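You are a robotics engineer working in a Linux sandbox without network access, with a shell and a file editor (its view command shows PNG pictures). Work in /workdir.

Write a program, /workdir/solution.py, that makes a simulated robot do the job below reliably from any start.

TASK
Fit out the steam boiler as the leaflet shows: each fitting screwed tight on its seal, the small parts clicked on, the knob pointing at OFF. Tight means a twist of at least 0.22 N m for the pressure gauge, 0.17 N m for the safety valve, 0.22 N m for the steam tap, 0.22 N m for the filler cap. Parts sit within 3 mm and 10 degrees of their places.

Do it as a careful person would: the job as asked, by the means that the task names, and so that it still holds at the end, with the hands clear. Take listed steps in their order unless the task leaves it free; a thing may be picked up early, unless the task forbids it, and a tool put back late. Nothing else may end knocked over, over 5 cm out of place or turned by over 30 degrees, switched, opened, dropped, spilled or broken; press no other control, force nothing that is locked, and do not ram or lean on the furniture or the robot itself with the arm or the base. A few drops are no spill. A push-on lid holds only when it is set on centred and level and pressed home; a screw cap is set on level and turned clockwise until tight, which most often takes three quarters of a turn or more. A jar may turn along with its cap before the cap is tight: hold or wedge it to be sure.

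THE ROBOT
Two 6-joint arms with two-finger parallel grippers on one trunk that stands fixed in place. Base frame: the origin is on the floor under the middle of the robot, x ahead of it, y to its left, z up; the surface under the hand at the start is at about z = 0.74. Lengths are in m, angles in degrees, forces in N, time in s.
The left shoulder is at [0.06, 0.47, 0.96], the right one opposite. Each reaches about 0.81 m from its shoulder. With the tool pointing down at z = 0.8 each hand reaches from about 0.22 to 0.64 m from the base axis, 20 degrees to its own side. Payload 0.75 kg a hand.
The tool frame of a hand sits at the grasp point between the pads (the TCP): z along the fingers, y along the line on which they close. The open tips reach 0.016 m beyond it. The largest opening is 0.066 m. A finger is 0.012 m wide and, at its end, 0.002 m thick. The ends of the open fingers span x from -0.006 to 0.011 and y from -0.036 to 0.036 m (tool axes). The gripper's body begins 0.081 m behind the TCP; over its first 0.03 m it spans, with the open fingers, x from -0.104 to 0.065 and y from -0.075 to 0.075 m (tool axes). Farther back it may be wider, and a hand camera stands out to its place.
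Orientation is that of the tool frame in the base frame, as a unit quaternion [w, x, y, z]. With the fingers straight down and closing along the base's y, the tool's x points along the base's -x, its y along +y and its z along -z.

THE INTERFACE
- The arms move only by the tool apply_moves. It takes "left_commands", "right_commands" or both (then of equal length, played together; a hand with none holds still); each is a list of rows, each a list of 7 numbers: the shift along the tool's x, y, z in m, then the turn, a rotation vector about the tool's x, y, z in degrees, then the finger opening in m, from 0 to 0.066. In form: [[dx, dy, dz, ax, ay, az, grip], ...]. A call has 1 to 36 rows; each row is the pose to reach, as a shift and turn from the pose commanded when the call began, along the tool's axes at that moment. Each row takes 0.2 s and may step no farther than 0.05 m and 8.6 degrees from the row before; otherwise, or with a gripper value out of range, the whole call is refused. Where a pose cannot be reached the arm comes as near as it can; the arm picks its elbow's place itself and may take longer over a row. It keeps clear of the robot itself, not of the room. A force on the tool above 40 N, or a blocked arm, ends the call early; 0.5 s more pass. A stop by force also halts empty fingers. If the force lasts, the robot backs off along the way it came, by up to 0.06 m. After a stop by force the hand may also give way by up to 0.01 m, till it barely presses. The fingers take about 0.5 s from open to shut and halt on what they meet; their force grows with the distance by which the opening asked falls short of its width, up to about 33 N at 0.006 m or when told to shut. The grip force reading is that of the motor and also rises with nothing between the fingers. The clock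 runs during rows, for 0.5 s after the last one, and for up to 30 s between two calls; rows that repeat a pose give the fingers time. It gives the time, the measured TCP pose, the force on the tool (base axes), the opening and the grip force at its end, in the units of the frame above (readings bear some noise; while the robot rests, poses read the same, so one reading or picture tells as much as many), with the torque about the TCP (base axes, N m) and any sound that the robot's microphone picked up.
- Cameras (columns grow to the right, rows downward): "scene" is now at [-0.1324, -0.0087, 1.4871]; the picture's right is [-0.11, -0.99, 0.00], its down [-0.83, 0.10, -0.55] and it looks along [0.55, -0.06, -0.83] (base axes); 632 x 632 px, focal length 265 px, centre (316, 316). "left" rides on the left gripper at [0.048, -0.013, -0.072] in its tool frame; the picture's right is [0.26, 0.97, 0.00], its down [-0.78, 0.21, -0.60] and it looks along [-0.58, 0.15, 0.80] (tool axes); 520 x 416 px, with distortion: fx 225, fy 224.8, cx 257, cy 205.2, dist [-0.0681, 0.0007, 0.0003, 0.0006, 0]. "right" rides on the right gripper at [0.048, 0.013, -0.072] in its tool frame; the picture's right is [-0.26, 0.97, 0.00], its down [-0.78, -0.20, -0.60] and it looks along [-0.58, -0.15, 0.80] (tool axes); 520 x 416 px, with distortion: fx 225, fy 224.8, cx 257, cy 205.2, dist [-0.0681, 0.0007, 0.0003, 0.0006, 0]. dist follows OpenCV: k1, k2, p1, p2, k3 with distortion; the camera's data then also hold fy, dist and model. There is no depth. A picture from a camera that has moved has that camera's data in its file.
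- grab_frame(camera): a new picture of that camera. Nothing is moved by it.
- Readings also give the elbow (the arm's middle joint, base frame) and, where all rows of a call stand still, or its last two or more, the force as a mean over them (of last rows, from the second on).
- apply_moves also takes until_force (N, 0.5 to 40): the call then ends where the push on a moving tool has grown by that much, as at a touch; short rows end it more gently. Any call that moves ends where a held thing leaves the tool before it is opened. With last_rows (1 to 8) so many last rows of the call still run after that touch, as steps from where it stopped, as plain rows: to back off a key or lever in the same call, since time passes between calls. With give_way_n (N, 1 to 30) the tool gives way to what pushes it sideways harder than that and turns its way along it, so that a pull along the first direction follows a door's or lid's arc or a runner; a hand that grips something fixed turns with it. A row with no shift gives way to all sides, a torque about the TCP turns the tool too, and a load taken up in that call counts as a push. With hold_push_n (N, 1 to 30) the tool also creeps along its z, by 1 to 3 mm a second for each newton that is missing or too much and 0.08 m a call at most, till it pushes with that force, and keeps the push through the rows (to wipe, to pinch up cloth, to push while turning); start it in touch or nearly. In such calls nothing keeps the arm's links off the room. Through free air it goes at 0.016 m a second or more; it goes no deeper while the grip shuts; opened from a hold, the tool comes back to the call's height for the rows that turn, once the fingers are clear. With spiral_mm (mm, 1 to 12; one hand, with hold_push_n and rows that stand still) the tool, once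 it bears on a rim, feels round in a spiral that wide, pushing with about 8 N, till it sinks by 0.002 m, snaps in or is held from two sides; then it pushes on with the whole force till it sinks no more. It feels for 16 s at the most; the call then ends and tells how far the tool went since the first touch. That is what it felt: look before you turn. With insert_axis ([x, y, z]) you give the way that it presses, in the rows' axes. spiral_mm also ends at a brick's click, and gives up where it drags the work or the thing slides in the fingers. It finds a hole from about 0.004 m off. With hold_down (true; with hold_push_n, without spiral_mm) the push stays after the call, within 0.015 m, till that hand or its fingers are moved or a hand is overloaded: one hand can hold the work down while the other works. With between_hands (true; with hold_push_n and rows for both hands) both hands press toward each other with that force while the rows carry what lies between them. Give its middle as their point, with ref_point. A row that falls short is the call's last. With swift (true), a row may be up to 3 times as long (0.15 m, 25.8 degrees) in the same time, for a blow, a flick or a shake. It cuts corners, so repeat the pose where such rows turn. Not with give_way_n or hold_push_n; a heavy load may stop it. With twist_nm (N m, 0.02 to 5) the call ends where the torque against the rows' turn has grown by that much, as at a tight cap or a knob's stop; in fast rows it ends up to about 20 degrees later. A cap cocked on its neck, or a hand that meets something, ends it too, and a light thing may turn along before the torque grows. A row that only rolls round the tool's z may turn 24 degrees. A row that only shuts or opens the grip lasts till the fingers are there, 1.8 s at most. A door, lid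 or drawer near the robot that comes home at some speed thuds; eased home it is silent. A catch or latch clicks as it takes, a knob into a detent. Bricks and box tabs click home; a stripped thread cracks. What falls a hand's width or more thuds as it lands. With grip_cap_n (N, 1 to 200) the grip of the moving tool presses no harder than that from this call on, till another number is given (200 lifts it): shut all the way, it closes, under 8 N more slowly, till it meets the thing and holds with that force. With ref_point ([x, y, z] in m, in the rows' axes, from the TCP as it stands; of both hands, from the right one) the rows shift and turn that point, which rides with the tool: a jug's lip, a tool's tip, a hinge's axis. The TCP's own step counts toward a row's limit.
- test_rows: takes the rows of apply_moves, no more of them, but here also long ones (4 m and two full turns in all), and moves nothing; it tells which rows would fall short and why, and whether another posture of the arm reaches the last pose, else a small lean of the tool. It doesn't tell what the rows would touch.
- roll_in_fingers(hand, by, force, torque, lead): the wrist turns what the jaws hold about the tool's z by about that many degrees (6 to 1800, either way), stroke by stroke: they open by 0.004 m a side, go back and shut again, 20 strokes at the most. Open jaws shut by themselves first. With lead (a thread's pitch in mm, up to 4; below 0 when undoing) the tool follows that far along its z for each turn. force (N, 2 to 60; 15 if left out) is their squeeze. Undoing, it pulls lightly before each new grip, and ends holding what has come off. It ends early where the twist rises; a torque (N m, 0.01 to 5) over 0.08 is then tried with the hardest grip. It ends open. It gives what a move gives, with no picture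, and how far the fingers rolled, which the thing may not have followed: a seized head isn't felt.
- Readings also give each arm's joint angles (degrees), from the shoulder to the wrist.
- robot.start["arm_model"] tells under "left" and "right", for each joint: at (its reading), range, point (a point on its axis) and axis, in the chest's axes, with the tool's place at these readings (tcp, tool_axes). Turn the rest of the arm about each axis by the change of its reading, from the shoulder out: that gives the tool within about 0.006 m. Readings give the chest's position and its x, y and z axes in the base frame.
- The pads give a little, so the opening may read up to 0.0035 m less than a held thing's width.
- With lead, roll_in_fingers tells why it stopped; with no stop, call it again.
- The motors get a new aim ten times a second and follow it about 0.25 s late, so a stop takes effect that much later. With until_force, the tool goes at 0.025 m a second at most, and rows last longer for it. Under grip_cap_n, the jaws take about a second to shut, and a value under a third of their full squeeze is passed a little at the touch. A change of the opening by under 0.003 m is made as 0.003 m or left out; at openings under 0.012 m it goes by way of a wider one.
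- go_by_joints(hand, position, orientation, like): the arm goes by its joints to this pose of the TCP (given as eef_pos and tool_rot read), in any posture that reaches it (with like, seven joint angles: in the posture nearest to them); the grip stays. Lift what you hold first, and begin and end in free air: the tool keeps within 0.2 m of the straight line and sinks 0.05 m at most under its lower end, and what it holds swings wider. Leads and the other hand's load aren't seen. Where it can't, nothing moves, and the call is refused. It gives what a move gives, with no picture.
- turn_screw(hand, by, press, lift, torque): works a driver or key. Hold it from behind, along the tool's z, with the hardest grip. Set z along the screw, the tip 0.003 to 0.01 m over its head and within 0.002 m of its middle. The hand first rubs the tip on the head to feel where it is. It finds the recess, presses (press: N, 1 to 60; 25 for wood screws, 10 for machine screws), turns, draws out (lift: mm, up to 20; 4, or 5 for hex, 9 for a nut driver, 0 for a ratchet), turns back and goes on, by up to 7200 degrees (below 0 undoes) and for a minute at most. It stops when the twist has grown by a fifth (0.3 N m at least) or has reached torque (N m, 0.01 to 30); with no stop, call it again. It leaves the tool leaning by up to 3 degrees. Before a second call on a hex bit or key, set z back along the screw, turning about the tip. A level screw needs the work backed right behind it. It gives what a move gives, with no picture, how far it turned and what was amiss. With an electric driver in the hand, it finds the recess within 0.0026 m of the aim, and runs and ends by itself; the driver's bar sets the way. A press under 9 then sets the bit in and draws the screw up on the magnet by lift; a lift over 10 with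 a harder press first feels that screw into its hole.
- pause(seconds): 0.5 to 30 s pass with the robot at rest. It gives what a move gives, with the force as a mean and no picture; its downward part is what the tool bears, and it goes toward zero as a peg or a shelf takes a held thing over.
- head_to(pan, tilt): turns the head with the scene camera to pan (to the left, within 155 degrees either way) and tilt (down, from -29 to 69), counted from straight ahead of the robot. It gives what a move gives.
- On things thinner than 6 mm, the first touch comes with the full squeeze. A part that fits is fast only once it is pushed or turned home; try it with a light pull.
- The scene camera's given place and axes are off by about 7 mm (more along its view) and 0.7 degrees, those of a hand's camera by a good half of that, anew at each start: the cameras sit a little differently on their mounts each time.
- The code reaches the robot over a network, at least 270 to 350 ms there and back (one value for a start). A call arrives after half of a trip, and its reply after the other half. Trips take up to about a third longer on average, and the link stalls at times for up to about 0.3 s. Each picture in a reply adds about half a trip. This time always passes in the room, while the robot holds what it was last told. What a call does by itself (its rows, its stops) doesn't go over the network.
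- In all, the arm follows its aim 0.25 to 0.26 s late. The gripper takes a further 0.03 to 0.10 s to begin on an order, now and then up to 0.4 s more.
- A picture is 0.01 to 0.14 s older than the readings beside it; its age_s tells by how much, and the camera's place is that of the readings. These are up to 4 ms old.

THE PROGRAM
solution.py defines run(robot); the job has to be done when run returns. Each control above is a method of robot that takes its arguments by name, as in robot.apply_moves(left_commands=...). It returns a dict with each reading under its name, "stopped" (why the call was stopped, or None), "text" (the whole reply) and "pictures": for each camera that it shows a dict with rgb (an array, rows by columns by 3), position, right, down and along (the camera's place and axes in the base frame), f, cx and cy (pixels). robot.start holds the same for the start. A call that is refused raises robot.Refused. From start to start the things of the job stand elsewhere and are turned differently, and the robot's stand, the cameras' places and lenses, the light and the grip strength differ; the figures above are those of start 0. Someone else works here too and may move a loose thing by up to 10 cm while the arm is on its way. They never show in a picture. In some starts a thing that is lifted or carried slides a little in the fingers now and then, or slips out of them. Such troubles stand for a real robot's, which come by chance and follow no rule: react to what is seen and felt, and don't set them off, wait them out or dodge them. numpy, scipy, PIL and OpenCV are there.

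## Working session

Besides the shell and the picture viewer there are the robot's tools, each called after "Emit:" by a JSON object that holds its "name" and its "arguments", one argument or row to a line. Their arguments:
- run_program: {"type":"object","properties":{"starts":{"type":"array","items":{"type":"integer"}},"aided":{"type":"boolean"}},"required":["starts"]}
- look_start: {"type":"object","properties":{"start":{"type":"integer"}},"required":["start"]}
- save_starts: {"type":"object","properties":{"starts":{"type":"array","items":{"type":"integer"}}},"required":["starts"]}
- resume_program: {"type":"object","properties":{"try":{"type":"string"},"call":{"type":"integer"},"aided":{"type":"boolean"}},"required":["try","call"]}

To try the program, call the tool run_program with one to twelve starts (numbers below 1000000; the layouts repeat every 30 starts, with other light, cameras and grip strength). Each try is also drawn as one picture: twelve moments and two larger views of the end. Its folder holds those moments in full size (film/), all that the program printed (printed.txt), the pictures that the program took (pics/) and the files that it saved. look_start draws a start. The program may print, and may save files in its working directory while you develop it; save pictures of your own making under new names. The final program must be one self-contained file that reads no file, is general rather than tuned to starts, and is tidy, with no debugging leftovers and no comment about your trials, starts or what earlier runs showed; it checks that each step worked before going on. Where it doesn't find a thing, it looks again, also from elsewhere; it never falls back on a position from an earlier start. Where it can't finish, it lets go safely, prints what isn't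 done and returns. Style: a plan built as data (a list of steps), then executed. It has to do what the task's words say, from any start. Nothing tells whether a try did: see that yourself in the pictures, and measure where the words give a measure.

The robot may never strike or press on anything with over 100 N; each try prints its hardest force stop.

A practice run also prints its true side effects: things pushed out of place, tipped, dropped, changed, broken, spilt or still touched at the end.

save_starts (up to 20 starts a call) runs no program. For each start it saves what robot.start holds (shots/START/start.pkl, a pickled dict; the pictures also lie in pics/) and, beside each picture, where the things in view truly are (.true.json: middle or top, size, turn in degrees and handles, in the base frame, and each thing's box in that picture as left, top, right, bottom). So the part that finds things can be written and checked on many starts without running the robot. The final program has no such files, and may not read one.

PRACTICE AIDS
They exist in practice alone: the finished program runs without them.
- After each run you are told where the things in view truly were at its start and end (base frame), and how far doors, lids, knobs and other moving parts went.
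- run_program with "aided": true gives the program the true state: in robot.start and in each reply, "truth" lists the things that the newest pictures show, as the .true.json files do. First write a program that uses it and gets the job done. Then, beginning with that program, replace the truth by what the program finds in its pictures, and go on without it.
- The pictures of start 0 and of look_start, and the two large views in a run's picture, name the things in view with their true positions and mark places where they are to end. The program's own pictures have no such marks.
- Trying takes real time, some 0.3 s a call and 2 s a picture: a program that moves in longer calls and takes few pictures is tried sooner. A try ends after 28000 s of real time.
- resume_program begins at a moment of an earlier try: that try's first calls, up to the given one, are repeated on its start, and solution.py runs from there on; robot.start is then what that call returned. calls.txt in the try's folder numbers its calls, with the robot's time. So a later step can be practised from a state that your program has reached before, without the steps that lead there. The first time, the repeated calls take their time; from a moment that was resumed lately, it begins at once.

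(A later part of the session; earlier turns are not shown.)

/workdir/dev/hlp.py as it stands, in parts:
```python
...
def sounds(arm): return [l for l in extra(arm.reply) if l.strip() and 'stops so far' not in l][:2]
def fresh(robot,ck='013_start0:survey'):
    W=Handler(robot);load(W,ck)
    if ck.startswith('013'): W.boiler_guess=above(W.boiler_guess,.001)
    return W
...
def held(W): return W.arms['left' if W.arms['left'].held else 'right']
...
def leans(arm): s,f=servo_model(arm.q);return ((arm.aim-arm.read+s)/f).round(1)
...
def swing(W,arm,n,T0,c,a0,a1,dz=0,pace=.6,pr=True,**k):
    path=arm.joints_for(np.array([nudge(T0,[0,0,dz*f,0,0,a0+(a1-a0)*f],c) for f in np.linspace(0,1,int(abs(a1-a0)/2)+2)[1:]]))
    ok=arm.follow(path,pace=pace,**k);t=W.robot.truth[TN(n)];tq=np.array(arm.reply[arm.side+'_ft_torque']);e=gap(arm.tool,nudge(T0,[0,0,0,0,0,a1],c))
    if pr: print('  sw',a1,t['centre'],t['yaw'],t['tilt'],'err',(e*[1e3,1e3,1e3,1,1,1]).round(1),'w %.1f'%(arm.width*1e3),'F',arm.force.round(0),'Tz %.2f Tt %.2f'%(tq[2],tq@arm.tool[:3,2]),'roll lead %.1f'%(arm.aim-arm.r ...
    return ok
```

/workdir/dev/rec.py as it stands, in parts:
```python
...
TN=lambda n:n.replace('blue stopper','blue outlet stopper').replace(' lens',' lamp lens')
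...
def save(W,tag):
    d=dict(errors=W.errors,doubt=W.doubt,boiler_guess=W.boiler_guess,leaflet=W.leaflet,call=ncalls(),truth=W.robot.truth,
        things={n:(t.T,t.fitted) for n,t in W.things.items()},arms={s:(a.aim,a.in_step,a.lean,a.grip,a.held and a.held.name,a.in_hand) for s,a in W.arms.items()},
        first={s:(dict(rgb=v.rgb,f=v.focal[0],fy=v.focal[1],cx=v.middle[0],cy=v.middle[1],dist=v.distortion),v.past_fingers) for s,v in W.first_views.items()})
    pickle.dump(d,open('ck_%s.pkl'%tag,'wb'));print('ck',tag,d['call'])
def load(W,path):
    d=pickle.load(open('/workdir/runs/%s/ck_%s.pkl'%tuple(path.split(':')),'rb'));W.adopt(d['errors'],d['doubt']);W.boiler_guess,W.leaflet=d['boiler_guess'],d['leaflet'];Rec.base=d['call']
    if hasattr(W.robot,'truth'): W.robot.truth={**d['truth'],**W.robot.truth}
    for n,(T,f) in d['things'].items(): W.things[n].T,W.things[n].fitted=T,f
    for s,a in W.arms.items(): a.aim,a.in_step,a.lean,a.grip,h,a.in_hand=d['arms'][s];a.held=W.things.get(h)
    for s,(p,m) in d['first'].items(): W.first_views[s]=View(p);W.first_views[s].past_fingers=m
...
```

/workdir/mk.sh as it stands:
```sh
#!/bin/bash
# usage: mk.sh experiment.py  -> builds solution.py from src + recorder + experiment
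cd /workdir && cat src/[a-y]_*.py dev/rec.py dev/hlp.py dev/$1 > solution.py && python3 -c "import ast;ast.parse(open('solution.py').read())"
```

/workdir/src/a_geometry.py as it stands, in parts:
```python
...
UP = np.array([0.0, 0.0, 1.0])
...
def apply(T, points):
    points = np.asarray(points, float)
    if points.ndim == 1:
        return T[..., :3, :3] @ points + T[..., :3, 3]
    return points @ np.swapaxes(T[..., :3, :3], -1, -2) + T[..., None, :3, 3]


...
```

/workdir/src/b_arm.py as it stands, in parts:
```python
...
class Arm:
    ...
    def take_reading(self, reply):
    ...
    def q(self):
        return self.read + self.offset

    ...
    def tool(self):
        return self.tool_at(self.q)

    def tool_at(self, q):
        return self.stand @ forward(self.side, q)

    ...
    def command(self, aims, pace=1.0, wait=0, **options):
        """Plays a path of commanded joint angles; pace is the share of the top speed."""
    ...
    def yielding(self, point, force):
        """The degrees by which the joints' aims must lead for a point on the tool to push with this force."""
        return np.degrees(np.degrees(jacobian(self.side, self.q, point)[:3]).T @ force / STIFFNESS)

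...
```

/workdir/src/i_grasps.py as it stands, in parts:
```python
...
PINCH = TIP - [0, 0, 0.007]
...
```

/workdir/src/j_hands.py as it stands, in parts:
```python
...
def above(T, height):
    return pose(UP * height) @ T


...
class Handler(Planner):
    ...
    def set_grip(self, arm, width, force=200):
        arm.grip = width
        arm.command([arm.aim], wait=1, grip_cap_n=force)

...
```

```bash
cd /workdir && cat src/e_vision.py; cat dev/lib.py; ls runs | tail -20
```

```text
# ---------------------------------------------------------------------------- fitting shapes to pictures

TONES = np.array([(1 / 3, 1 / 3, 1 / 3), (1, -1, 0), (0.5, 0.5, -1)])


def material_maps(rgb):
    """For each material, how much each pixel looks like it, from 0 to 255."""
    r, g, b = cv2.split(cv2.GaussianBlur(rgb.astype(np.float32) / 255, (0, 0), 0.7))
    high, low = np.maximum(np.maximum(r, g), b), np.minimum(np.minimum(r, g), b)
    scale = high + 0.06
    red = ramp((r - g - np.maximum(g - b, 0)) / scale, 0.18, 0.36)
    yellow = (g - b) / (g + 0.03)
    gleam = ramp(g / scale, 0.82, 0.88) * ramp(yellow, 0.08, 0.18) * ramp(r, 0.8, 0.95)
    brass = np.maximum(ramp(yellow, 0.41, 0.55) * (r > 0.9 * g) * (r < 2.2 * g), gleam)
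    colourless = ramp((high - low + 0.5 * (r - b)) / scale, 0.42, 0.24)
    brown = ramp((r - b) / scale, 0.15, 0.3) * (1 - red) * (1 - brass) * (r > g)
    level = np.quantile(r[brown > 0.9], 0.5) if (brown > 0.9).any() else 0.5
    level = np.clip(level, 0.38, 0.62)
    grey = colourless * ramp(high, 0.13, 0.24)
    dark = np.maximum(ramp(high, 0.27, 0.17), ramp(high / cv2.blur(scale, (15, 15)), 0.72, 0.52))
    black = np.maximum(colourless * ramp(high, 0.75, 0.45), 0.8 * dark * (1 - brass) * (1 - red))
    maps = {RED: red, GREEN: ramp((g - np.maximum(r, b)) / scale, 0.05, 0.22), BLUE: ramp((b - r) / scale, 0.25, 0.45),
            BRASS: brass, STEEL: grey, GREY: grey, BLACK: black,
            WHITE: colourless * ramp(low, 0.5, 0.72), WOOD: brown * ramp(r / level, 1.25, 1.5), VAGUE: 0 * r, HOLE: 0 * r,
            NOTHING: brown * (1 - black)}
    return np.array([(maps[material] * 255).astype(np.uint8) for material in range(NOTHING + 1)])


class View:
    """One picture and the lens that took it."""

    def __init__(self, picture):
        self.rgb = np.ascontiguousarray(picture['rgb'], np.uint8)
        self.size = np.array(self.rgb.shape[1::-1])
        self.focal = np.array([picture['f'], picture.get('fy', picture['f'])])
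        self.middle = np.array([picture['cx'], picture['cy']])
        self.distortion = picture.get('dist', np.zeros(5))
        self.maps = material_maps(self.rgb)

    def project(self, points):
        x, y = np.moveaxis(points[..., :2] / np.maximum(points[..., 2:], 1e-3), -1, 0)
        k1, k2, p1, p2 = self.distortion[:4]
        square = np.minimum(x * x + y * y, 3.6)
        radial = 1 + square * (k1 + k2 * square)
        return np.stack([x * radial + 2 * p1 * x * y + p2 * (square + 2 * x * x),
                         y * radial + 2 * p2 * x * y + p1 * (square + 2 * y * y)], -1) * self.focal + self.middle

    def rays(self, pixels):
        rays = np.c_[(pixels - self.middle) / self.focal, np.ones(len(pixels))]
        for _ in range(8):
            rays[:, :2] += (pixels - self.project(rays)) / self.focal
        return unit(rays)

    def contains(self, pixels, border=4):
        return ((pixels > border) & (pixels < self.size - 1 - border)).all(-1)

    def cells(self, pixels, cell=1):
        """Row and column indices of the cells that hold these pixels."""
        index = ((np.clip(pixels, 0, self.size - 1) + 0.5) / cell).astype(int)
        return index[..., 1], index[..., 0]

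    def likeness(self, materials, pixels):
        return self.maps[(materials, *self.cells(pixels))] / 255


class Backdrop:
    """What the known bodies hide in a view, and which colours they account for."""
    CELL = 4

    def __init__(self, view, bodies):
        columns, rows = -(-view.size // self.CELL)
        pixels = (np.mgrid[:rows, :columns][::-1].reshape(2, -1).T + 0.5) * self.CELL - 0.5
        distance, material = (a.reshape(rows, columns) for a in cast(bodies, view.rays(pixels)))
        self.view, self.distance = view, distance
        colourless = (STEEL, GREY, BLACK, WHITE)
        self.fresh = np.array([cv2.erode((~np.isin(material, colourless if kind in colourless else kind))
                                         .astype(np.uint8), np.ones((3, 3))) for kind in range(NOTHING + 1)])

    def evidence(self, points, materials):
        """For points in the camera's frame: whether each would show, and whether its material shows there."""
        pixels = self.view.project(points)
        cells = self.view.cells(pixels, self.CELL)
        shows = self.view.contains(pixels) & (self.distance[cells] > norm(points, axis=-1) * 0.95 - 0.004)
        return shows * self.fresh[(materials, *cells)], self.view.likeness(materials, pixels)

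    def overlap(self, shape, poses):
        """How well the shape, at each pose, covers pixels of its own colours: 1 at best, 0 where unseen."""
        points, normals, materials = shape.skin
        points = apply(poses, points)
        facing = np.maximum(-(normals @ np.swapaxes(poses[:, :3, :3], 1, 2) * unit(points)).sum(-1), 0)
        shows, likeness = self.evidence(points, materials)
        return (facing * shows * (likeness - 0.35) / 0.65).sum(1) / (facing.sum(1) + 1e-9)


def search(score, covariance, seeds=None, rounds=8):
    """The parameters that score best near any of the seeds, bred from the best so far in ever smaller steps."""
    rng = np.random.default_rng(0)
    root = np.linalg.cholesky(covariance)
    seeds = np.zeros((1, len(root))) if seeds is None else seeds
    kept = np.c_[np.zeros(seeds.shape), seeds, score(seeds)]
    for i in range(rounds):
        young = np.resize(kept, (max(160, 3 * len(kept)), kept.shape[1]))
        z, seed = np.split(young[:, :-1], 2, axis=1)
        z += rng.normal(size=z.shape) * (rng.random(z.shape) < 0.6) * 1.2 * 0.7 ** i
        young[:, -1] = score(seed + z @ root.T) - 0.006 * (z ** 2).sum(1)
        kept = np.vstack([kept, young])
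        kept = kept[np.argsort(-kept[:, -1])[:max(4, 32 >> i // 2)]]
    z, seed = np.split(kept[0, :-1], 2)
    return seed + root @ z, kept[0, -1]


class Outline:
    """The open outline of a shape in a view, and the picture's edges that lie nearest to it."""

    def __init__(self, view, shape, T, others, reach):
        eye = -T[:3, 3] @ T[:3, :3]
        edges = [solid.outline(eye) for solid in shape.solids]
        inner = np.repeat([solid.material for solid in shape.solids], [len(edge[0]) for edge in edges])
        start, end, outward = (np.vstack(column) for column in zip(*edges))
        start, end, outward = apply(T, start), apply(T, end), outward @ T[:3, :3].T
        lengths = norm(np.cross(unit(start), unit(end)), axis=1) * view.focal[0]
        marks = np.arange(1.0, lengths.sum(), max(2.5, lengths.sum() / 700))
        i = np.searchsorted(np.cumsum(lengths), marks)
        points = end[i] + ((np.cumsum(lengths)[i] - marks) / lengths[i])[:, None] * (start - end)[i]
        framed = view.contains(view.project(points)) & (points[:, 2] > 0.55 * norm(points[:, :2], axis=1))
        points, i = points[framed], i[framed]
        side = unit(np.cross(points, (end - start)[i]))
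        side *= np.sign((side * outward[i]).sum(1) + 1e-12)[:, None] / view.focal[0]
        rays = np.vstack([unit(unit(points) + k * side) for k in (-1.5, 0.3, 1.5)])
        distance, material = (a.reshape(3, -1) for a in cast([(shape, T)] + others, rays))
        depth = norm(points, axis=1)
        open_ = (material[0] == inner[i]) & (material[2] != inner[i]) & (material[1] == material[2]) \
            & (distance[1] > depth - 0.0015) & (distance[2] > depth - 0.006)
        self.points, self.count = points[open_], open_.sum()
        if self.count:
            self.match(view, unit(end - start)[i][open_], side[open_], inner[i][open_], material[2][open_], reach)

    def match(self, view, tangent, side, inner, outer, reach):
        pixels = view.project(self.points)
        along = unit(view.project(self.points + 1e-4 * tangent) - pixels)
        across = along[:, ::-1] * [1, -1]
        across *= np.sign(((view.project(self.points + 0.02 * side) - pixels) * across).sum(1))[:, None]
        steps = np.arange(-reach - 2, reach + 2.01, 0.5)
        line = pixels[:, None] + steps[:, None] * across[:, None]
        tones = sum(cv2.remap(view.rgb, (line + k * along[:, None]).astype(np.float32), None, cv2.INTER_CUBIC,
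                              borderMode=cv2.BORDER_REPLICATE) / 765 for k in (-0.8, 0, 0.8)) @ TONES.T
        slope = norm(tones[:, 2:] - tones[:, :-2], axis=2)
        before, here, after = slope[:, 2:-4], slope[:, 3:-3], slope[:, 4:-2]
        fall = [maps[:, :-8] - maps[:, 8:] for maps in (view.likeness(m[:, None], line) for m in (inner, outer))]
        contrast = np.clip(np.maximum(fall[0], 0.5 * (fall[0] - fall[1])), 0, 1)
        merit = here / (here + 0.08) * (0.4 + 0.6 * contrast) * np.exp(-0.5 * (steps[4:-4] / (0.8 * reach)) ** 2)
        merit *= (here >= before) & (here > after)
        best = np.arange(self.count), merit.argmax(1)
        a, b, c = before[best], here[best], after[best]
        self.offset = steps[4:-4][best[1]] + 0.25 * np.clip((a - c) / (a - 2 * b + c - 1e-9), -2, 2)
        self.weight = (merit[best] > 0) * b ** 2 / (b ** 2 + 0.04 ** 2) * (0.4 + 0.6 * contrast[best])
        moves = [np.broadcast_to(axis, self.points.shape) for axis in np.eye(3)]
        moves += [np.radians(np.cross(axis, self.points)) for axis in np.eye(3)]
        self.rates = np.stack([((view.project(self.points + 1e-6 * move) - pixels) * across).sum(1) * 1e6
                               for move in moves], 1)

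    @property
    def support(self):
        """How many points of the outline lie on an edge of the right colours."""
        return (self.weight * np.exp(-(self.offset / 1.2) ** 2)).sum() if self.count else 0.0


VIEW_DOUBT = np.diag([0.15 * MM] * 3 + [0.07] * 3) ** 2


def fit(targets, covariance, x=None, reaches=(6, 5, 4, 3, 2, 2)):
    """Moves parameters till outlines lie on edges. A target is (view, shape, place, other bodies), where
    place(x) is the shape's pose in that view. Returns the parameters, their covariance and the outlines."""
    prior = np.linalg.inv(covariance)
    x = np.zeros(len(prior)) if x is None else x
    probe = np.sqrt(np.diag(covariance)) * 1e-3
    for reach in reaches:
        outlines, terms = [], []
        for view, shape, place, others in targets:
            poses = place(np.vstack([x, x + np.diag(probe)]))
            outlines.append(Outline(view, shape, poses[0], others, reach))
            if outlines[-1].count > 5:
                moves = poses[1:] @ inverse(poses[0])
                terms.append((outlines[-1], np.c_[moves[:, :3, 3], turn_of(moves[:, :3, :3])].T / probe))
        twists = [np.zeros(6) for _ in terms]
        for width in (0.8, 0.5, 0.35, 0.3):
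            information, pull, sums = prior.copy(), -prior @ x, []
            for (outline, chain), twist in zip(terms, twists):
                weight = outline.weight / (1 + ((outline.rates @ twist - outline.offset) / (width * reach)) ** 2) ** 2
                H, g = outline.rates.T @ (weight[:, None] * outline.rates), outline.rates.T @ (weight * outline.offset)
                soften = np.linalg.inv(np.eye(6) + H @ VIEW_DOUBT)
                sums.append((soften @ H, soften @ g))
                information += chain.T @ sums[-1][0] @ chain
                pull += chain.T @ sums[-1][1]
            step = np.linalg.solve(information, pull)
            twists = [chain @ step + VIEW_DOUBT @ (g - H @ chain @ step) for (_, chain), (H, g) in zip(terms, sums)]
        x = x + step
    return x, np.linalg.inv(information), outlines


def agreement(outlines):
    """The share of the outlines that the pictures bear out."""
    return sum(outline.support for outline in outlines) / (sum(outline.count for outline in outlines) + 10)


def vary(T, centre, x):
    """T turned about its own z by x[6], then nudged by x[:6] about a centre given in its own frame."""
    return nudge(T, x[..., :6], apply(T, centre)) @ rot('z', x[..., 6])
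import os;os.environ['OMP_NUM_THREADS']=os.environ['OPENBLAS_NUM_THREADS']='1'
import sys,glob,pickle,json,time
exec(''.join(open(f).read() for f in sorted(glob.glob('/workdir/src/[a-y]_*.py'))))
np.set_printoptions(precision=2,suppress=True,linewidth=200)
def getlog(run): return pickle.load(open(f'/workdir/runs/{run}/log.pkl','rb'))
def things_of(t): return {a['name']:a for a in (t.get('things',[]) if isinstance(t,dict) else t or [])}
def pics(run):
    """(index in log, camera, picture dict, last reading, truth)"""
    LOG=getlog(run);files={c:sorted(glob.glob(f'/workdir/runs/{run}/pics/*_{c}.png')) for c in('left','right','scene')};cnt={c:0 for c in files};out=[];last=None
    for i,(n,a,o) in enumerate(LOG):
        if 'left_eef_pos' in o: last=o
        for c,p in o.get('pictures',{}).items():
            f=files[c][cnt[c]];cnt[c]+=1;p=dict(p);p['rgb']=cv2.imread(f)[:,:,::-1].copy();p['file']=f;out.append((i,c,p,last,things_of(o.get('truth'))))
    return LOG,out
def overlay(v,outs,scale=3,crop=True,size=256,flip=True):
    im=cv2.resize(v.rgb[:,:,::-1].copy(),None,fx=scale,fy=scale,interpolation=cv2.INTER_CUBIC);U=[]
    for o in outs:
        if not o.count: continue
        uv=v.project(o.points);U.append(uv)
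        for p,g in zip(uv,o.weight*(np.abs(o.offset)<0.8)): cv2.circle(im,tuple(np.round(((p+0.5)*scale-0.5)*8).astype(int)),7,(255,255,0) if g>0.25 else (255,0,255),-1,cv2.LINE_AA,3)
    if crop and U:
        U=np.vstack(U);a,b=U.min(0),U.max(0);m=((a+b)/2*scale).astype(int)+900;r=min(int(max((b-a).max(),20)*scale*.62),890);im=cv2.copyMakeBorder(im,900,900,900,900,0)[m[1]-r:m[1]+r,m[0]-r:m[0]+r]
    if crop: im=cv2.resize(im,(size,size),interpolation=cv2.INTER_AREA)
    return np.ascontiguousarray(im[::-1,::-1] if flip else im)
def sheet(ims,cols,out='/workdir/dev/m.png'):
    ims=list(ims)
    while len(ims)%cols: ims.append(ims[0]*0)
    cv2.imwrite(out,np.vstack([np.hstack(ims[i:i+cols]) for i in range(0,len(ims),cols)]))
def scatter(panels,cols=3,size=(380,260),out='/tmp/m.png'):
    ims=[]
    for title,x,y in panels:
        im=np.full((size[1],size[0],3),255,np.uint8);x,y=np.asarray(x,float),np.asarray(y,float);lo=np.array([x.min(),y.min()]);hi=np.array([x.max(),y.max()])+1e-9
        f=lambda a,b:(int(10+(a-lo[0])/(hi[0]-lo[0])*(size[0]-20)),int(size[1]-10-(b-lo[1])/(hi[1]-lo[1])*(size[1]-35)))
        cv2.line(im,f(lo[0],0),f(hi[0],0),(200,200,200));cv2.line(im,f(0,lo[1]),f(0,hi[1]),(200,200,200))
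        for a,b in zip(x,y): cv2.circle(im,f(a,b),2,(160,0,0),-1)
        cv2.putText(im,'%s x[%.2f %.2f] y[%.2f %.2f]'%(title,lo[0],hi[0],lo[1],hi[1]),(3,14),0,.42,(0,0,0),1);cv2.rectangle(im,(0,0),(size[0]-1,size[1]-1),(0,0,0));ims.append(im)
    sheet(ims,cols,out)
042_start2
042_start3
042_start6
043_start0
044_start0
045_start0
046_start0
047_start0
048_start1
049_start1
050_start1
051_start1
052_start1
053_start1
054_start1
055_start1
056_start1
057_start1
058_start1
059_start1
```

View /workdir/start0/pics/000_scene.png

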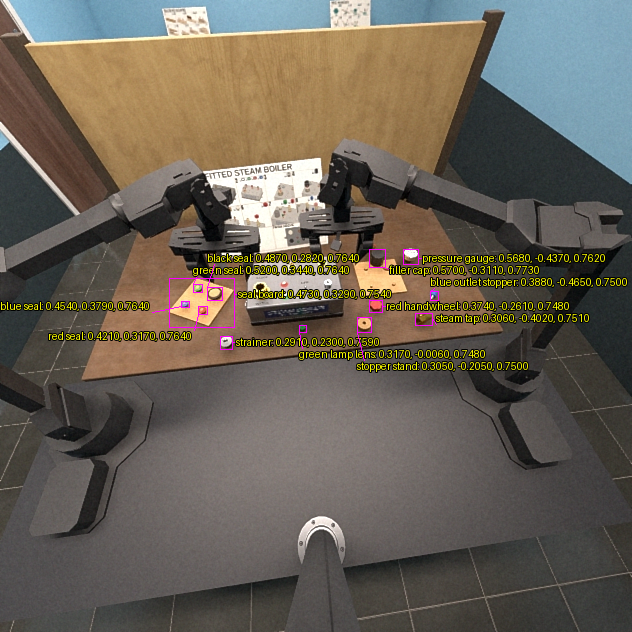

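```bash
cd /workdir && python3 -c "
import json
d=json.load(open('shots/1/pics/000_scene.true.json')) if __import__('os').path.exists('shots/1/pics/000_scene.true.json') else None
print(json.dumps(d)[:3000])
"; ls shots/1 shots/1/pics; cat > dev/e19.py <<'E'
def main(robot):
    W=fresh(robot,'058_start1:on');n='filler cap';th=W.things[n];site='WATER';arm=held(W)
    print(arm.q.round(0));T0=arm.tool;c=apply(T0,PINCH)
    for f in (5,10,15):
        T0=above(T0,-.003)
        swing(W,arm,n,T0,c,0,0)
    z=lambda:(arm.tool[2,3]-T0[2,3])
    for a in range(0,-280,-20):
        arm.command([arm.aim+arm.yielding(PINCH,-UP*3)],pace=.1)
        swing(W,arm,n,arm.tool,apply(arm.tool,PINCH),0,-20)
        print('     z %.1f'%(z()*1e3),leans(arm))
E
./mk.sh e19.py
```

```text
{"time_s": 0.0, "things": [{"name": "blue seal", "centre": [0.507, 0.446, 0.764], "size": [0.024, 0.024, 0.004], "yaw": -89.0, "tilt": 0, "foot_top_z": [0.762, 0.766]}, {"name": "red seal", "centre": [0.509, 0.376, 0.764], "size": [0.027, 0.027, 0.004], "yaw": -89.0, "tilt": 0, "foot_top_z": [0.762, 0.766], "box": [224, 285, 233, 292]}, {"name": "green seal", "centre": [0.582, 0.448, 0.764], "size": [0.03, 0.03, 0.004], "yaw": -89.0, "tilt": 0, "foot_top_z": [0.762, 0.766], "box": [209, 268, 218, 275]}, {"name": "black seal", "centre": [0.584, 0.378, 0.764], "size": [0.052, 0.052, 0.004], "yaw": -89.0, "tilt": 0, "foot_top_z": [0.762, 0.766], "box": [226, 267, 242, 278]}, {"name": "strainer", "centre": [0.413, 0.493, 0.759], "size": [0.036, 0.036, 0.038], "yaw": 38.0, "tilt": 0, "foot_top_z": [0.74, 0.778], "box": [177, 304, 190, 317]}, {"name": "pressure gauge", "centre": [0.33, -0.059, 0.762], "size": [0.05, 0.05, 0.045], "yaw": 100.0, "tilt": 0, "foot_top_z": [0.74, 0.785], "box": [352, 335, 371, 354]},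 {"name": "safety valve", "centre": [0.553, -0.322, 0.762], "size": [0.025, 0.028, 0.066], "yaw": -156.0, "tilt": 90, "foot_top_z": [0.749, 0.776], "box": [435, 287, 456, 300]}, {"name": "filler cap", "centre": [0.459, -0.173, 0.763], "size": [0.05, 0.05, 0.046], "yaw": 165.0, "tilt": 0, "foot_top_z": [0.74, 0.786], "box": [390, 302, 410, 325]}, {"name": "red handwheel", "centre": [0.369, 0.024, 0.748], "size": [0.039, 0.039, 0.016], "yaw": -173.0, "tilt": 0, "foot_top_z": [0.74, 0.756], "box": [326, 328, 339, 343]}, {"name": "red lamp lens", "centre": [0.399, 0.274, 0.748], "size": [0.017, 0.017, 0.017], "yaw": -76.0, "tilt": 0, "foot_top_z": [0.74, 0.757], "box": [249, 317, 255, 325]}, {"name": "green lamp lens", "centre": [0.341, 0.134, 0.748], "size": [0.02, 0.02, 0.017], "yaw": -123.0, "tilt": 0, "foot_top_z": [0.74, 0.757], "box": [291, 336, 298, 345]}, {"name": "heat knob", "centre": [0.592, -0.402, 0.75], "size": [0.033, 0.033, 0.02], "yaw": -164.0, "tilt": 0, "foot_top_z": [0.74, 0.76], "box": [461, 283, 474, 295]}, {"name": "blue outlet stopper", "centre": [0.361, -0.346, 0.75], "size": [0.02, 0.02, 0.036], "yaw": -136.0, "tilt": 91, "foot_top_z": [0.738, 0.762], "box": [457, 342, 470, 352]}, {"name": "stopper stand", "centre": [0.355, -0.155, 0.75], "size": [0.044, 0.044, 0.02], "yaw": -90.0, "tilt": 0, "foot_top_z": [0.74, 0.76], "box": [386, 336, 403, 353]}]}
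shots/1:
pics
start.pkl

shots/1/pics:
000_left.json
000_left.png
000_left.true.json
000_right.json
000_right.png
000_right.true.json
000_scene.json
000_scene.png
000_scene.true.json
```

Emit:
{"name": "resume_program", "arguments": {
  "try": "058_start1",
  "call": 112,
  "aided": true
}}

```text
start 1: the program ran to its end; ended at 270 s after 31 calls; force stops 0; side effects: boiler filler is still touched; picture: runs/060_start1/film.png
truly, at the start (base frame, m): blue seal middle [0.507, 0.446, 0.764], turned -89.0 degrees; red seal middle [0.509, 0.376, 0.764], turned -89.0 degrees; green seal middle [0.582, 0.448, 0.764], turned -89.0 degrees; black seal middle [0.584, 0.378, 0.764], turned -89.0 degrees; strainer middle [0.413, 0.493, 0.759], turned 38.0 degrees; pressure gauge middle [0.33, -0.059, 0.762], turned 100.0 degrees; safety valve middle [0.553, -0.322, 0.762], turned -156.0 degrees; filler cap middle [0.459, -0.173, 0.763], turned 165.0 degrees; red handwheel middle [0.369, 0.024, 0.748], turned -173.0 degrees; red lamp lens middle [0.399, 0.274, 0.748], turned -76.0 degrees; green lamp lens middle [0.341, 0.134, 0.748], turned -123.0 degrees; heat knob middle [0.592, -0.402, 0.75], turned -164.0 degrees; blue outlet stopper middle [0.361, -0.346, 0.75], turned -136.0 degrees; stopper stand middle [0.355, -0.155, 0.75], turned -90.0 degrees
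truly, at the end (base frame, m): blue seal middle [0.507, 0.446, 0.764], turned -89.0 degrees; red seal middle [0.509, 0.376, 0.764], turned -89.0 degrees; green seal middle [0.582, 0.448, 0.764], turned -89.0 degrees; black seal middle [0.584, 0.378, 0.764], turned -89.0 degrees; strainer middle [0.413, 0.493, 0.759], turned 38.0 degrees; pressure gauge middle [0.33, -0.059, 0.762], turned 100.0 degrees; safety valve middle [0.553, -0.322, 0.762], turned -156.0 degrees; filler cap middle [0.453, 0.155, 0.876], turned 112.0 degrees; red handwheel middle [0.369, 0.024, 0.748], turned -173.0 degrees; red lamp lens middle [0.399, 0.274, 0.748], turned -76.0 degrees; green lamp lens middle [0.341, 0.134, 0.748], turned -123.0 degrees; heat knob middle [0.592, -0.402, 0.75], turned -164.0 degrees; blue outlet stopper middle [0.361, -0.346, 0.75], turned -136.0 degrees; seal board middle [0.548, 0.412, 0.754], turned -89.0 degrees; stopper stand middle [0.355, -0.155, 0.75], turned -90.0 degrees; leaflet middle [0.8, 0.084, 0.873], turned -85.0 degrees
 -0.03 roll lead 0.2 []
  sw -20 [0.453, 0.155, 0.878] 12.0 0 err [ 0.2  0.2 -0.3 -0.3  0.1  0.4] w 48.0 F [-9.  8. 11.] Tz 0.08 Tt -0.09 roll lead 0.5 []
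     z 5.2 [-0.   2.1 -0.4 -0.2  0.5  2.1]
  sw -20 [0.453, 0.155, 0.878] -8.0 0 err [-0.2  0.  -0.3  0.2  0.3  0.2] w 48.0 F [-15.  10.   5.] Tz 0.05 Tt -0.03 roll lead 0.5 []
     z 4.9 [ 0.3  1.6  0.3 -0.3 -0.1  2.1]
  sw -20 [0.453, 0.155, 0.878] -28.0 0 err [ 0.2 -0.3 -0.1 -0.1  0.   0.4] w 48.0 F [-12.   9.   4.] Tz 0.05 Tt -0.04 roll lead 0.6 []
     z 4.6 [ 0.4  1.4  0.1 -0.1  0.5  2.5]
  sw -20 [0.453, 0.155, 0.877] -48.0 0 err [ 0.3 -0.1 -0.2 -0.   0.   0.1] w 48.0 F [-17.  12.   1.] Tz 0.08 Tt -0.05 roll lead 0.3 []
     z 4.6 [ 0.6  1.3 -0.  -0.5  0.8  1.3]
  sw -20 [0.453, 0.155, 0.877] -68.0 0 err [-0.2 -0.2 -0.3 -0.1  0.1  0.4] w 48.0 F [-16.  11.   1.] Tz 0.11 Tt -0.10 roll lead 0.5 []
     z 4.2 [-0.1  1.3 -0.3  0.6  1.1  2. ]
  sw -20 [0.453, 0.155, 0.877] -88.0 0 err [-0.  -0.2  0.1 -0.1 -0.2  0.3] w 48.0 F [-15.  11.  -1.] Tz 0.11 Tt -0.09 roll lead 0.6 []
     z 4.2 [-0.6  1.4 -0.9  1.   2.2  2.4]
  sw -20 [0.453, 0.155, 0.877] -108.0 0 err [ 0.1 -0.3 -0.2  0.1  0.1  0.1] w 48.0 F [-6.  5.  3.] Tz 0.09 Tt -0.09 roll lead 0.5 []
     z 4.1 [-0.8  1.2 -0.   1.4  0.5  1.8]
  sw -20 [0.453, 0.155, 0.877] -128.0 0 err [ 0.1 -0.1 -0.5  0.  -0.2  0.4] w 48.0 F [-7.  6.  3.] Tz 0.18 Tt -0.16 roll lead 0.8 []
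     z 3.7 [-0.4  1.2 -0.4  0.7  1.3  3.2]
  sw -20 [0.453, 0.155, 0.877] -148.0 0 err [-0.3 -0.  -0.3 -0.1  0.2  0.4] w 47.8 F [0. 0. 4.] Tz 0.10 Tt -0.09 roll lead 0.4 []
     z 3.5 [-1.3  1.  -0.1  2.1  0.9  1.7]
  sw -20 [0.453, 0.155, 0.877] -168.0 0 err [-0.2 -0.1 -0.1 -0.  -0.1  0.2] w 47.8 F [ 6. -4. -1.] Tz 0.11 Tt -0.10 roll lead 0.5 []
     z 3.3 [-0.6 -0.2  1.   1.   0.1  2.1]
  sw -20 [0.453, 0.155, 0.877] 172.0 0 err [-0.1  0.2 -0.4 -0.2 -0.1  0.3] w 47.8 F [ 20. -15.   3.] Tz 0.12 Tt -0.10 roll lead 0.5 []
     z 2.9 [-0.8 -0.3  0.3  0.9  1.1  1.9]
  sw -20 [0.453, 0.155, 0.877] 152.0 0 err [-0.2  0.1 -0.5 -0.  -0.   0.1] w 47.8 F [ 21. -16.   3.] Tz 0.07 Tt -0.04 roll lead 0.4 []
     z 2.4 [-0.5 -0.3  0.5  0.4  0.5  1.4]
  sw -20 [0.453, 0.155, 0.876] 132.0 0 err [-0.2 -0.1  0.1 -0.1 -0.   0.2] w 47.8 F [ 20. -15.   3.] Tz 0.11 Tt -0.09 roll lead 0.3 []
     z 2.6 [-0.8 -0.3  0.4  1.   0.8  1.1]
  sw -20 [0.453, 0.155, 0.876] 112.0 0 err [ 0.2 -0.  -0.5  0.1  0.1  0.4] w 47.8 F [ 16. -13.   2.] Tz 0.10 Tt -0.10 roll lead 0.5 []
     z 2.2 [-0.  -0.5  1.3 -0.1 -0.8  2.1]
```

```bash
cd /workdir && cat > dev/e19.py <<'E'
def line(W,arm,n,tag,z0):
    t=W.robot.truth[TN(n)];tq=np.array(arm.reply[arm.side+'_ft_torque'])
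    print(' ',tag,t['centre'][2],t['yaw'],t['tilt'],'z %.1f w %.1f'%((arm.tool[2,3]-z0)*1e3,arm.width*1e3),arm.force.round(0),'Tz %.2f Tt %.2f lead %.1f'%(tq[2],tq@arm.tool[:3,2],(arm.aim-arm.read)[5]),sounds(arm))
def main(robot):
    W=fresh(robot,'058_start1:on');n='filler cap';th=W.things[n];site='WATER';arm=held(W)
    T0=arm.tool;c=apply(T0,PINCH);z0=T0[2,3]
    for k in range(4):
        for a in range(0,-280,-40):
            T0=above(T0,arm.tool[2,3]-T0[2,3])
            arm.command([arm.aim+arm.yielding(PINCH,-UP*3)],pace=.1)
            ok=swing(W,arm,n,T0,c,a,a-40,-.0003,pr=False);line(W,arm,n,(k,a-40),z0)
            if not ok or (arm.aim-arm.read)[5]>3: return
        W.set_grip(arm,.060);swing(W,arm,n,T0,c,-280,0,pr=False,pace=1);W.set_grip(arm,0,30);line(W,arm,n,'regrip',z0)
        save(W,'turn%d'%k)
E
./mk.sh e19.py
```

```text
(no output)
```

Emit:
{"name": "resume_program", "arguments": {
  "try": "058_start1",
  "call": 112,
  "aided": true
}}

```text
start 1: the program ran to its end; ended at 370 s after 68 calls; force stops 0; side effects: boiler filler is still touched; picture: runs/061_start1/film.png
truly, at the start (base frame, m): blue seal middle [0.507, 0.446, 0.764], turned -89.0 degrees; red seal middle [0.509, 0.376, 0.764], turned -89.0 degrees; green seal middle [0.582, 0.448, 0.764], turned -89.0 degrees; black seal middle [0.584, 0.378, 0.764], turned -89.0 degrees; strainer middle [0.413, 0.493, 0.759], turned 38.0 degrees; pressure gauge middle [0.33, -0.059, 0.762], turned 100.0 degrees; safety valve middle [0.553, -0.322, 0.762], turned -156.0 degrees; filler cap middle [0.459, -0.173, 0.763], turned 165.0 degrees; red handwheel middle [0.369, 0.024, 0.748], turned -173.0 degrees; red lamp lens middle [0.399, 0.274, 0.748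], turned -76.0 degrees; green lamp lens middle [0.341, 0.134, 0.748], turned -123.0 degrees; heat knob middle [0.592, -0.402, 0.75], turned -164.0 degrees; blue outlet stopper middle [0.361, -0.346, 0.75], turned -136.0 degrees; stopper stand middle [0.355, -0.155, 0.75], turned -90.0 degrees
truly, at the end (base frame, m): red seal middle [0.509, 0.376, 0.764], turned -89.0 degrees; green seal middle [0.582, 0.448, 0.764], turned -89.0 degrees; black seal middle [0.584, 0.378, 0.764], turned -89.0 degrees; strainer middle [0.413, 0.493, 0.759], turned 38.0 degrees; pressure gauge middle [0.33, -0.059, 0.762], turned 100.0 degrees; safety valve middle [0.553, -0.322, 0.762], turned -156.0 degrees; filler cap middle [0.453, 0.155, 0.872], turned 36.0 degrees; red handwheel middle [0.369, 0.024, 0.748], turned -173.0 degrees; red lamp lens middle [0.399, 0.274, 0.748], turned -76.0 degrees; green lamp lens middle [0.341, 0.134, 0.748], turned -123.0 degrees; heat knob middle [0.592, -0.402, 0.75], turned -164.0 degrees; blue outlet stopper middle [0.361, -0.346, 0.75], turned -136.0 degrees; seal board middle [0.548, 0.412, 0.754], turned -89.0 degrees; stopper stand middle [0.355, -0.155, 0.75], turned -90.0 degrees; leaflet middle [0.8, 0.084, 0.873], turned -85.0 degrees
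.6 []
  (0, -120) 0.877 -86.0 0 z -1.4 w 48.4 [-14.  12.  -4.] Tz 0.16 Tt -0.14 lead 0.5 []
  (0, -160) 0.877 -126.0 0 z -1.7 w 48.4 [-14.  11.  -2.] Tz 0.11 Tt -0.10 lead 0.4 []
  (0, -200) 0.877 -166.0 0 z -1.9 w 48.2 [ 16. -14.   5.] Tz 0.08 Tt -0.07 lead 0.4 []
  (0, -240) 0.877 154.0 0 z -2.6 w 48.1 [ 20. -17.   1.] Tz 0.09 Tt -0.08 lead 0.5 []
  (0, -280) 0.876 113.0 0 z -3.1 w 48.0 [ 22. -16.  -1.] Tz 0.07 Tt -0.06 lead 0.0 []
  regrip 0.876 113.0 0 z -3.7 w 48.8 [ 19. -14.  -0.] Tz -0.02 Tt 0.02 lead -0.1 []
ck turn0 130
  (1, -40) 0.876 74.0 0 z -3.3 w 48.8 [-14.  11.  -0.] Tz 0.11 Tt -0.11 lead 0.7 []
  (1, -80) 0.876 34.0 0 z -3.6 w 48.6 [-7.  5.  0.] Tz 0.10 Tt -0.12 lead 0.6 []
  (1, -120) 0.876 -6.0 0 z -3.9 w 48.6 [-12.  10.  -0.] Tz 0.12 Tt -0.11 lead 0.3 []
  (1, -160) 0.876 -46.0 0 z -4.0 w 48.4 [-12.   9.   0.] Tz 0.10 Tt -0.08 lead 0.2 []
  (1, -200) 0.875 -85.0 0 z -4.9 w 48.4 [ 26. -20.   1.] Tz 0.07 Tt -0.06 lead 0.5 []
  (1, -240) 0.875 -124.0 0 z -5.3 w 48.1 [ 9. -8. -0.] Tz 0.09 Tt -0.10 lead 0.5 []
  (1, -280) 0.875 -164.0 0 z -5.8 w 48.1 [ 4. -4.  1.] Tz 0.09 Tt -0.11 lead 0.4 []
  regrip 0.875 -164.0 0 z -5.4 w 49.1 [ 9. -6.  0.] Tz 0.03 Tt -0.04 lead -0.2 []
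ck turn1 148
  (2, -40) 0.875 156.0 0 z -5.3 w 49.1 [-11.   9.  -0.] Tz 0.09 Tt -0.09 lead 0.9 []
  (2, -80) 0.874 116.0 0 z -5.9 w 49.3 [-11.   8.   0.] Tz 0.10 Tt -0.10 lead 0.4 []
  (2, -120) 0.874 76.0 0 z -5.9 w 49.3 [0. 2. 1.] Tz 0.06 Tt -0.07 lead 0.6 []
  (2, -160) 0.874 36.0 0 z -6.1 w 49.1 [-14.  12.   0.] Tz 0.12 Tt -0.10 lead 0.6 []
  (2, -200) 0.874 -4.0 0 z -6.9 w 49.1 [ 20. -18.   2.] Tz 0.03 Tt -0.03 lead 0.1 []
  (2, -240) 0.874 -43.0 0 z -7.1 w 49.1 [ 19. -16.   0.] Tz 0.07 Tt -0.07 lead 0.6 []
  (2, -280) 0.873 -84.0 0 z -7.6 w 49.1 [ 19. -15.   0.] Tz 0.13 Tt -0.12 lead 0.4 []
  regrip 0.873 -84.0 0 z -8.1 w 48.5 [ 20. -15.  -1.] Tz 0.00 Tt 0.00 lead -0.3 []
ck turn2 166
  (3, -40) 0.873 -123.0 0 z -8.0 w 48.4 [-16.  10.   0.] Tz 0.06 Tt -0.06 lead 0.6 []
  (3, -80) 0.873 -164.0 0 z -8.2 w 48.4 [-11.   8.   0.] Tz 0.08 Tt -0.08 lead 0.5 []
  (3, -120) 0.873 156.0 0 z -8.5 w 48.4 [-5.  5.  0.] Tz 0.12 Tt -0.12 lead 0.6 []
  (3, -160) 0.872 115.0 0 z -8.3 w 48.1 [-14.  12.  -0.] Tz 0.12 Tt -0.11 lead 0.7 []
  (3, -200) 0.872 75.0 0 z -9.0 w 48.1 [ 20. -17.   5.] Tz 0.13 Tt -0.12 lead 0.4 []
  (3, -240) 0.872 36.0 0 z -9.5 w 48.0 [ 20. -17.   2.] Tz 0.40 Tt -0.39 lead 1.4 []
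  (3, -280) 0.872 36.0 0 z -9.8 w 42.6 [-2. -8. 10.] Tz 0.83 Tt -0.82 lead 3.2 []
```

```bash
cd /workdir && cat > dev/e20.py <<'E'
def line(W,arm,n,tag,z0):
    t=W.robot.truth[TN(n)];tq=np.array(arm.reply[arm.side+'_ft_torque'])
    print(' ',tag,t['centre'][2],t['yaw'],t['tilt'],'p',((arm.tool[:3,3]-z0)*1e3).round(1),'roll %.1f w %.1f'%(arm.read[5],arm.width*1e3),arm.force.round(0),'Tz %.2f Tt %.2f lead %.1f'%(tq[2],tq@arm.tool[:3,2],(arm.aim-arm.read)[5]),sounds(arm))
def main(robot):
    W=fresh(robot,'061_start1:turn2');n='filler cap';th=W.things[n];site='WATER';arm=held(W)
    T0=arm.tool;c=apply(T0,PINCH);z0=T0[:3,3]
    W.set_grip(arm,0,15)
    ok=swing(W,arm,n,T0,c,0,-280,-.0012,pr=False,pace=.6,twist_nm=.3);line(W,arm,n,ok,z0)
    print(arm.reply['text'][:1500])
    r=robot.pause(seconds=1);arm.take_reading(r);line(W,arm,n,'pause',z0)
    for k in range(8):
        A=arm.tool_at(arm.aim)
        arm.command([arm.aim+np.eye(6)[5]*.7],pace=.5);line(W,arm,n,k,z0)
    W.set_grip(arm,0,200);line(W,arm,n,'hard',z0)
    for k in range(8):
        arm.command([arm.aim+np.eye(6)[5]*1.5],pace=.5);line(W,arm,n,k,z0)
E
./mk.sh e20.py
```

```text
(no output)
```

Emit:
{"name": "resume_program", "arguments": {
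  "try": "061_start1",
  "call": 166,
  "aided": true
}}

```text
start 1: the program ran to its end; ended at 380 s after 21 calls; force stops 0; side effects: boiler filler is still touched; picture: runs/062_start1/film.png
truly, at the start (base frame, m): blue seal middle [0.507, 0.446, 0.764], turned -89.0 degrees; red seal middle [0.509, 0.376, 0.764], turned -89.0 degrees; green seal middle [0.582, 0.448, 0.764], turned -89.0 degrees; black seal middle [0.584, 0.378, 0.764], turned -89.0 degrees; strainer middle [0.413, 0.493, 0.759], turned 38.0 degrees; pressure gauge middle [0.33, -0.059, 0.762], turned 100.0 degrees; safety valve middle [0.553, -0.322, 0.762], turned -156.0 degrees; filler cap middle [0.459, -0.173, 0.763], turned 165.0 degrees; red handwheel middle [0.369, 0.024, 0.748], turned -173.0 degrees; red lamp lens middle [0.399, 0.274, 0.748], turned -76.0 degrees; green lamp lens middle [0.341, 0.134, 0.748], turned -123.0 degrees; heat knob middle [0.592, -0.402, 0.75], turned -164.0 degrees; blue outlet stopper middle [0.361, -0.346, 0.75], turned -136.0 degrees; stopper stand middle [0.355, -0.155, 0.75], turned -90.0 degrees
truly, at the end (base frame, m): red seal middle [0.509, 0.376, 0.764], turned -89.0 degrees; green seal middle [0.582, 0.448, 0.764], turned -89.0 degrees; black seal middle [0.584, 0.378, 0.764], turned -89.0 degrees; strainer middle [0.413, 0.493, 0.759], turned 38.0 degrees; pressure gauge middle [0.33, -0.059, 0.762], turned 100.0 degrees; safety valve middle [0.553, -0.322, 0.762], turned -156.0 degrees; filler cap middle [0.453, 0.155, 0.872], turned 36.0 degrees; red handwheel middle [0.369, 0.024, 0.748], turned -173.0 degrees; red lamp lens middle [0.399, 0.274, 0.748], turned -76.0 degrees; green lamp lens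 middle [0.341, 0.134, 0.748], turned -123.0 degrees; heat knob middle [0.592, -0.402, 0.75], turned -164.0 degrees; blue outlet stopper middle [0.361, -0.346, 0.75], turned -136.0 degrees; seal board middle [0.548, 0.412, 0.754], turned -89.0 degrees; stopper stand middle [0.355, -0.155, 0.75], turned -90.0 degrees; leaflet middle [0.8, 0.084, 0.873], turned -85.0 degrees

left_grasp_force: 17.4
left_joint angles: [38.6, 35.6, 0.0, 69.2, -0.9, 79.1, -98.3]
left_elbow: [0.234, 0.331, 1.1691]
right_eef_pos: [0.2998, -0.4056, 1.0641]
right_tool_rot: [0.009, -0.089, 0.995, 0.043]
right_contact_force: [-2.5, -0.7, -2.5]
right_ft_torque: [0.1, -0.18, 0.0]
right_gripper_width: 0.0572
right_grasp_force: 0.0
right_joint angles: [11.3, -22.1, 0.0, 111.6, 4.7, 89.0, 1.1]
right_elbow: [0.0029, -0.481, 1.26]
left joints allow a turn about the tool's z of: [70.0, -270.0]
chest position: [0.0, -0.0, 0.9599]
chest axes: [[1.0, 0.0, 0.0], [0.0, 1.0, 0.0], [0.0, 0.0, 1.0]]
head pan, tilt: [6.8, 53.1]
stopped in row 18 (left hand): the torque grew by the amount asked; the commanded pose is now the measured one
  pause 0.872 36.0 0 p [-2.2 -9.3 -0.3] roll 98.2 w 48.5 [ 3. -2.  1.] Tz -0.15 Tt 0.16 lead 0.0 []
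  0 0.872 36.0 0 p [-2.1 -9.3 -0.3] roll 98.3 w 48.5 [ 2. -1.  1.] Tz 0.01 Tt -0.01 lead 0.7 []
  1 0.872 36.0 0 p [-2.1 -9.3 -0.3] roll 98.4 w 48.5 [ 3. -1. -0.] Tz 0.15 Tt -0.15 lead 1.3 []
  2 0.872 36.0 0 p [-2.1 -9.3 -0.3] roll 98.4 w 48.5 [-5.  3. -1.] Tz 0.38 Tt -0.38 lead 2.0 []
  3 0.872 36.0 0 p [-2.1 -9.3 -0.3] roll 98.4 w 48.5 [ 3. -3.  1.] Tz 0.51 Tt -0.50 lead 2.7 []
  4 0.872 36.0 0 p [-2.2 -9.3 -0.3] roll 98.3 w 48.5 [ 3. -4.  1.] Tz 0.69 Tt -0.69 lead 3.4 []
  5 0.872 36.0 0 p [-2.4 -9.5 -0.3] roll 99.2 w 48.8 [ 3. -4.  1.] Tz 0.71 Tt -0.71 lead 3.2 []
  6 0.872 36.0 0 p [-2.6 -9.8 -0.4] roll 99.9 w 48.8 [-5.  2.  0.] Tz 0.65 Tt -0.66 lead 3.2 []
  7 0.872 36.0 0 p [-2.5 -9.8 -0.4] roll 100.6 w 48.8 [-5.  3.  0.] Tz 0.66 Tt -0.67 lead 3.2 []
  hard 0.872 36.0 0 p [-2.6 -9.8 -0.5] roll 100.9 w 48.5 [-5.  2. -0.] Tz 0.65 Tt -0.66 lead 2.9 []
  0 0.872 36.0 0 p [-2.7 -9.9 -0.5] roll 101.1 w 48.5 [ 1. -3.  1.] Tz 0.96 Tt -0.97 lead 4.2 []
  1 0.872 36.0 0 p [ -3.2 -10.   -0.4] roll 102.2 w 48.6 [ 1. -4.  1.] Tz 1.00 Tt -1.01 lead 4.6 []
  2 0.872 36.0 0 p [ -3.9 -10.4  -0.5] roll 104.0 w 48.8 [ 1. -4.  1.] Tz 1.00 Tt -1.01 lead 4.4 []
  3 0.872 36.0 0 p [ -4.5 -10.5  -0.4] roll 105.5 w 48.9 [-4.  0.  2.] Tz 0.92 Tt -0.93 lead 4.3 []
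  4 0.872 36.0 0 p [ -5.1 -10.8  -0.6] roll 107.2 w 49.0 [-1. -3.  3.] Tz 0.96 Tt -0.96 lead 4.2 []
  5 0.872 36.0 0 p [ -6.8 -11.2  -0.5] roll 110.2 w 48.5 [-8.  5.  0.] Tz 0.56 Tt -0.56 lead 2.6 []
  6 0.872 36.0 0 p [ -7.3 -11.3  -0.6] roll 111.8 w 48.2 [ 0. -2.  7.] Tz 0.56 Tt -0.56 lead 2.6 []
  7 0.872 36.0 0 p [ -7.5 -11.4  -0.7] roll 112.8 w 48.0 [ 1. -6.  8.] Tz 0.67 Tt -0.68 lead 3.1 []
```

```bash
cd /workdir; cat runs/062_start1/printed.txt | cut -c1-260 | head -30
```

```text
!! 169 stopped in row 18 (left hand): the torque grew by the amount asked; the commanded pose is 
  False 0.872 36.0 0 p [-2.2 -9.3 -0.3] roll 98.2 w 48.5 [ 2. -2. -0.] Tz -0.13 Tt 0.14 lead 0.0 ['stopped in row 18 (left hand): the torque grew by the amount asked; the commanded pose is now the measured one']
time: 358.9
left_eef_pos: [0.4521, 0.1604, 0.8933]
left_tool_rot: [-0.033, 0.93, 0.366, -0.011]
left_contact_force: [2.2, -2.3, -0.2]
left_ft_torque: [0.26, 0.23, -0.13]
left_gripper_width: 0.0485
left_grasp_force: 17.4
left_joint angles: [38.6, 35.6, 0.0, 69.2, -0.9, 79.1, -98.3]
left_elbow: [0.234, 0.331, 1.1691]
right_eef_pos: [0.2998, -0.4056, 1.0641]
right_tool_rot: [0.009, -0.089, 0.995, 0.043]
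right_contact_force: [-2.5, -0.7, -2.5]
right_ft_torque: [0.1, -0.18, 0.0]
right_gripper_width: 0.0572
right_grasp_force: 0.0
right_joint angles: [11.3, -22.1, 0.0, 111.6, 4.7, 89.0, 1.1]
right_elbow: [0.0029, -0.481, 1.26]
left joints allow a turn about the tool's z of: [70.0, -270.0]
chest position: [0.0, -0.0, 0.9599]
chest axes: [[1.0, 0.0, 0.0], [0.0, 1.0, 0.0], [0.0, 0.0, 1.0]]
head pan, tilt: [6.8, 53.1]
stopped in row 18 (left hand): the torque grew by the amount asked; the commanded pose is now the measured one
  pause 0.872 36.0 0 p [-2.2 -9.3 -0.3] roll 98.2 w 48.5 [ 3. -2.  1.] Tz -0.15 Tt 0.16 lead 0.0 []
  0 0.872 36.0 0 p [-2.1 -9.3 -0.3] roll 98.3 w 48.5 [ 2. -1.  1.] Tz 0.01 Tt -0.01 lead 0.7 []
  1 0.872 36.0 0 p [-2.1 -9.3 -0.3] roll 98.4 w 48.5 [ 3. -1. -0.] Tz 0.15 Tt -0.15 lead 1.3 []
  2 0.872 36.0 0 p [-2.1 -9.3 -0.3] roll 98.4 w 48.5 [-5.  3. -1.] Tz 0.38 Tt -0.38 lead 2.0 []
  3 0.872 36.0 0 p [-2.1 -9.3 -0.3] roll 98.4 w 48.5 [ 3. -3.  1.] Tz 0.51 Tt -0.50 lead 2.7 []
  4 0.872 36.0 0 p [-2.2 -9.3 -0.3] roll 98.3 w 48.5 [ 3. -4.  1.] Tz 0.69 Tt -0.69 lead 3.4 []
```

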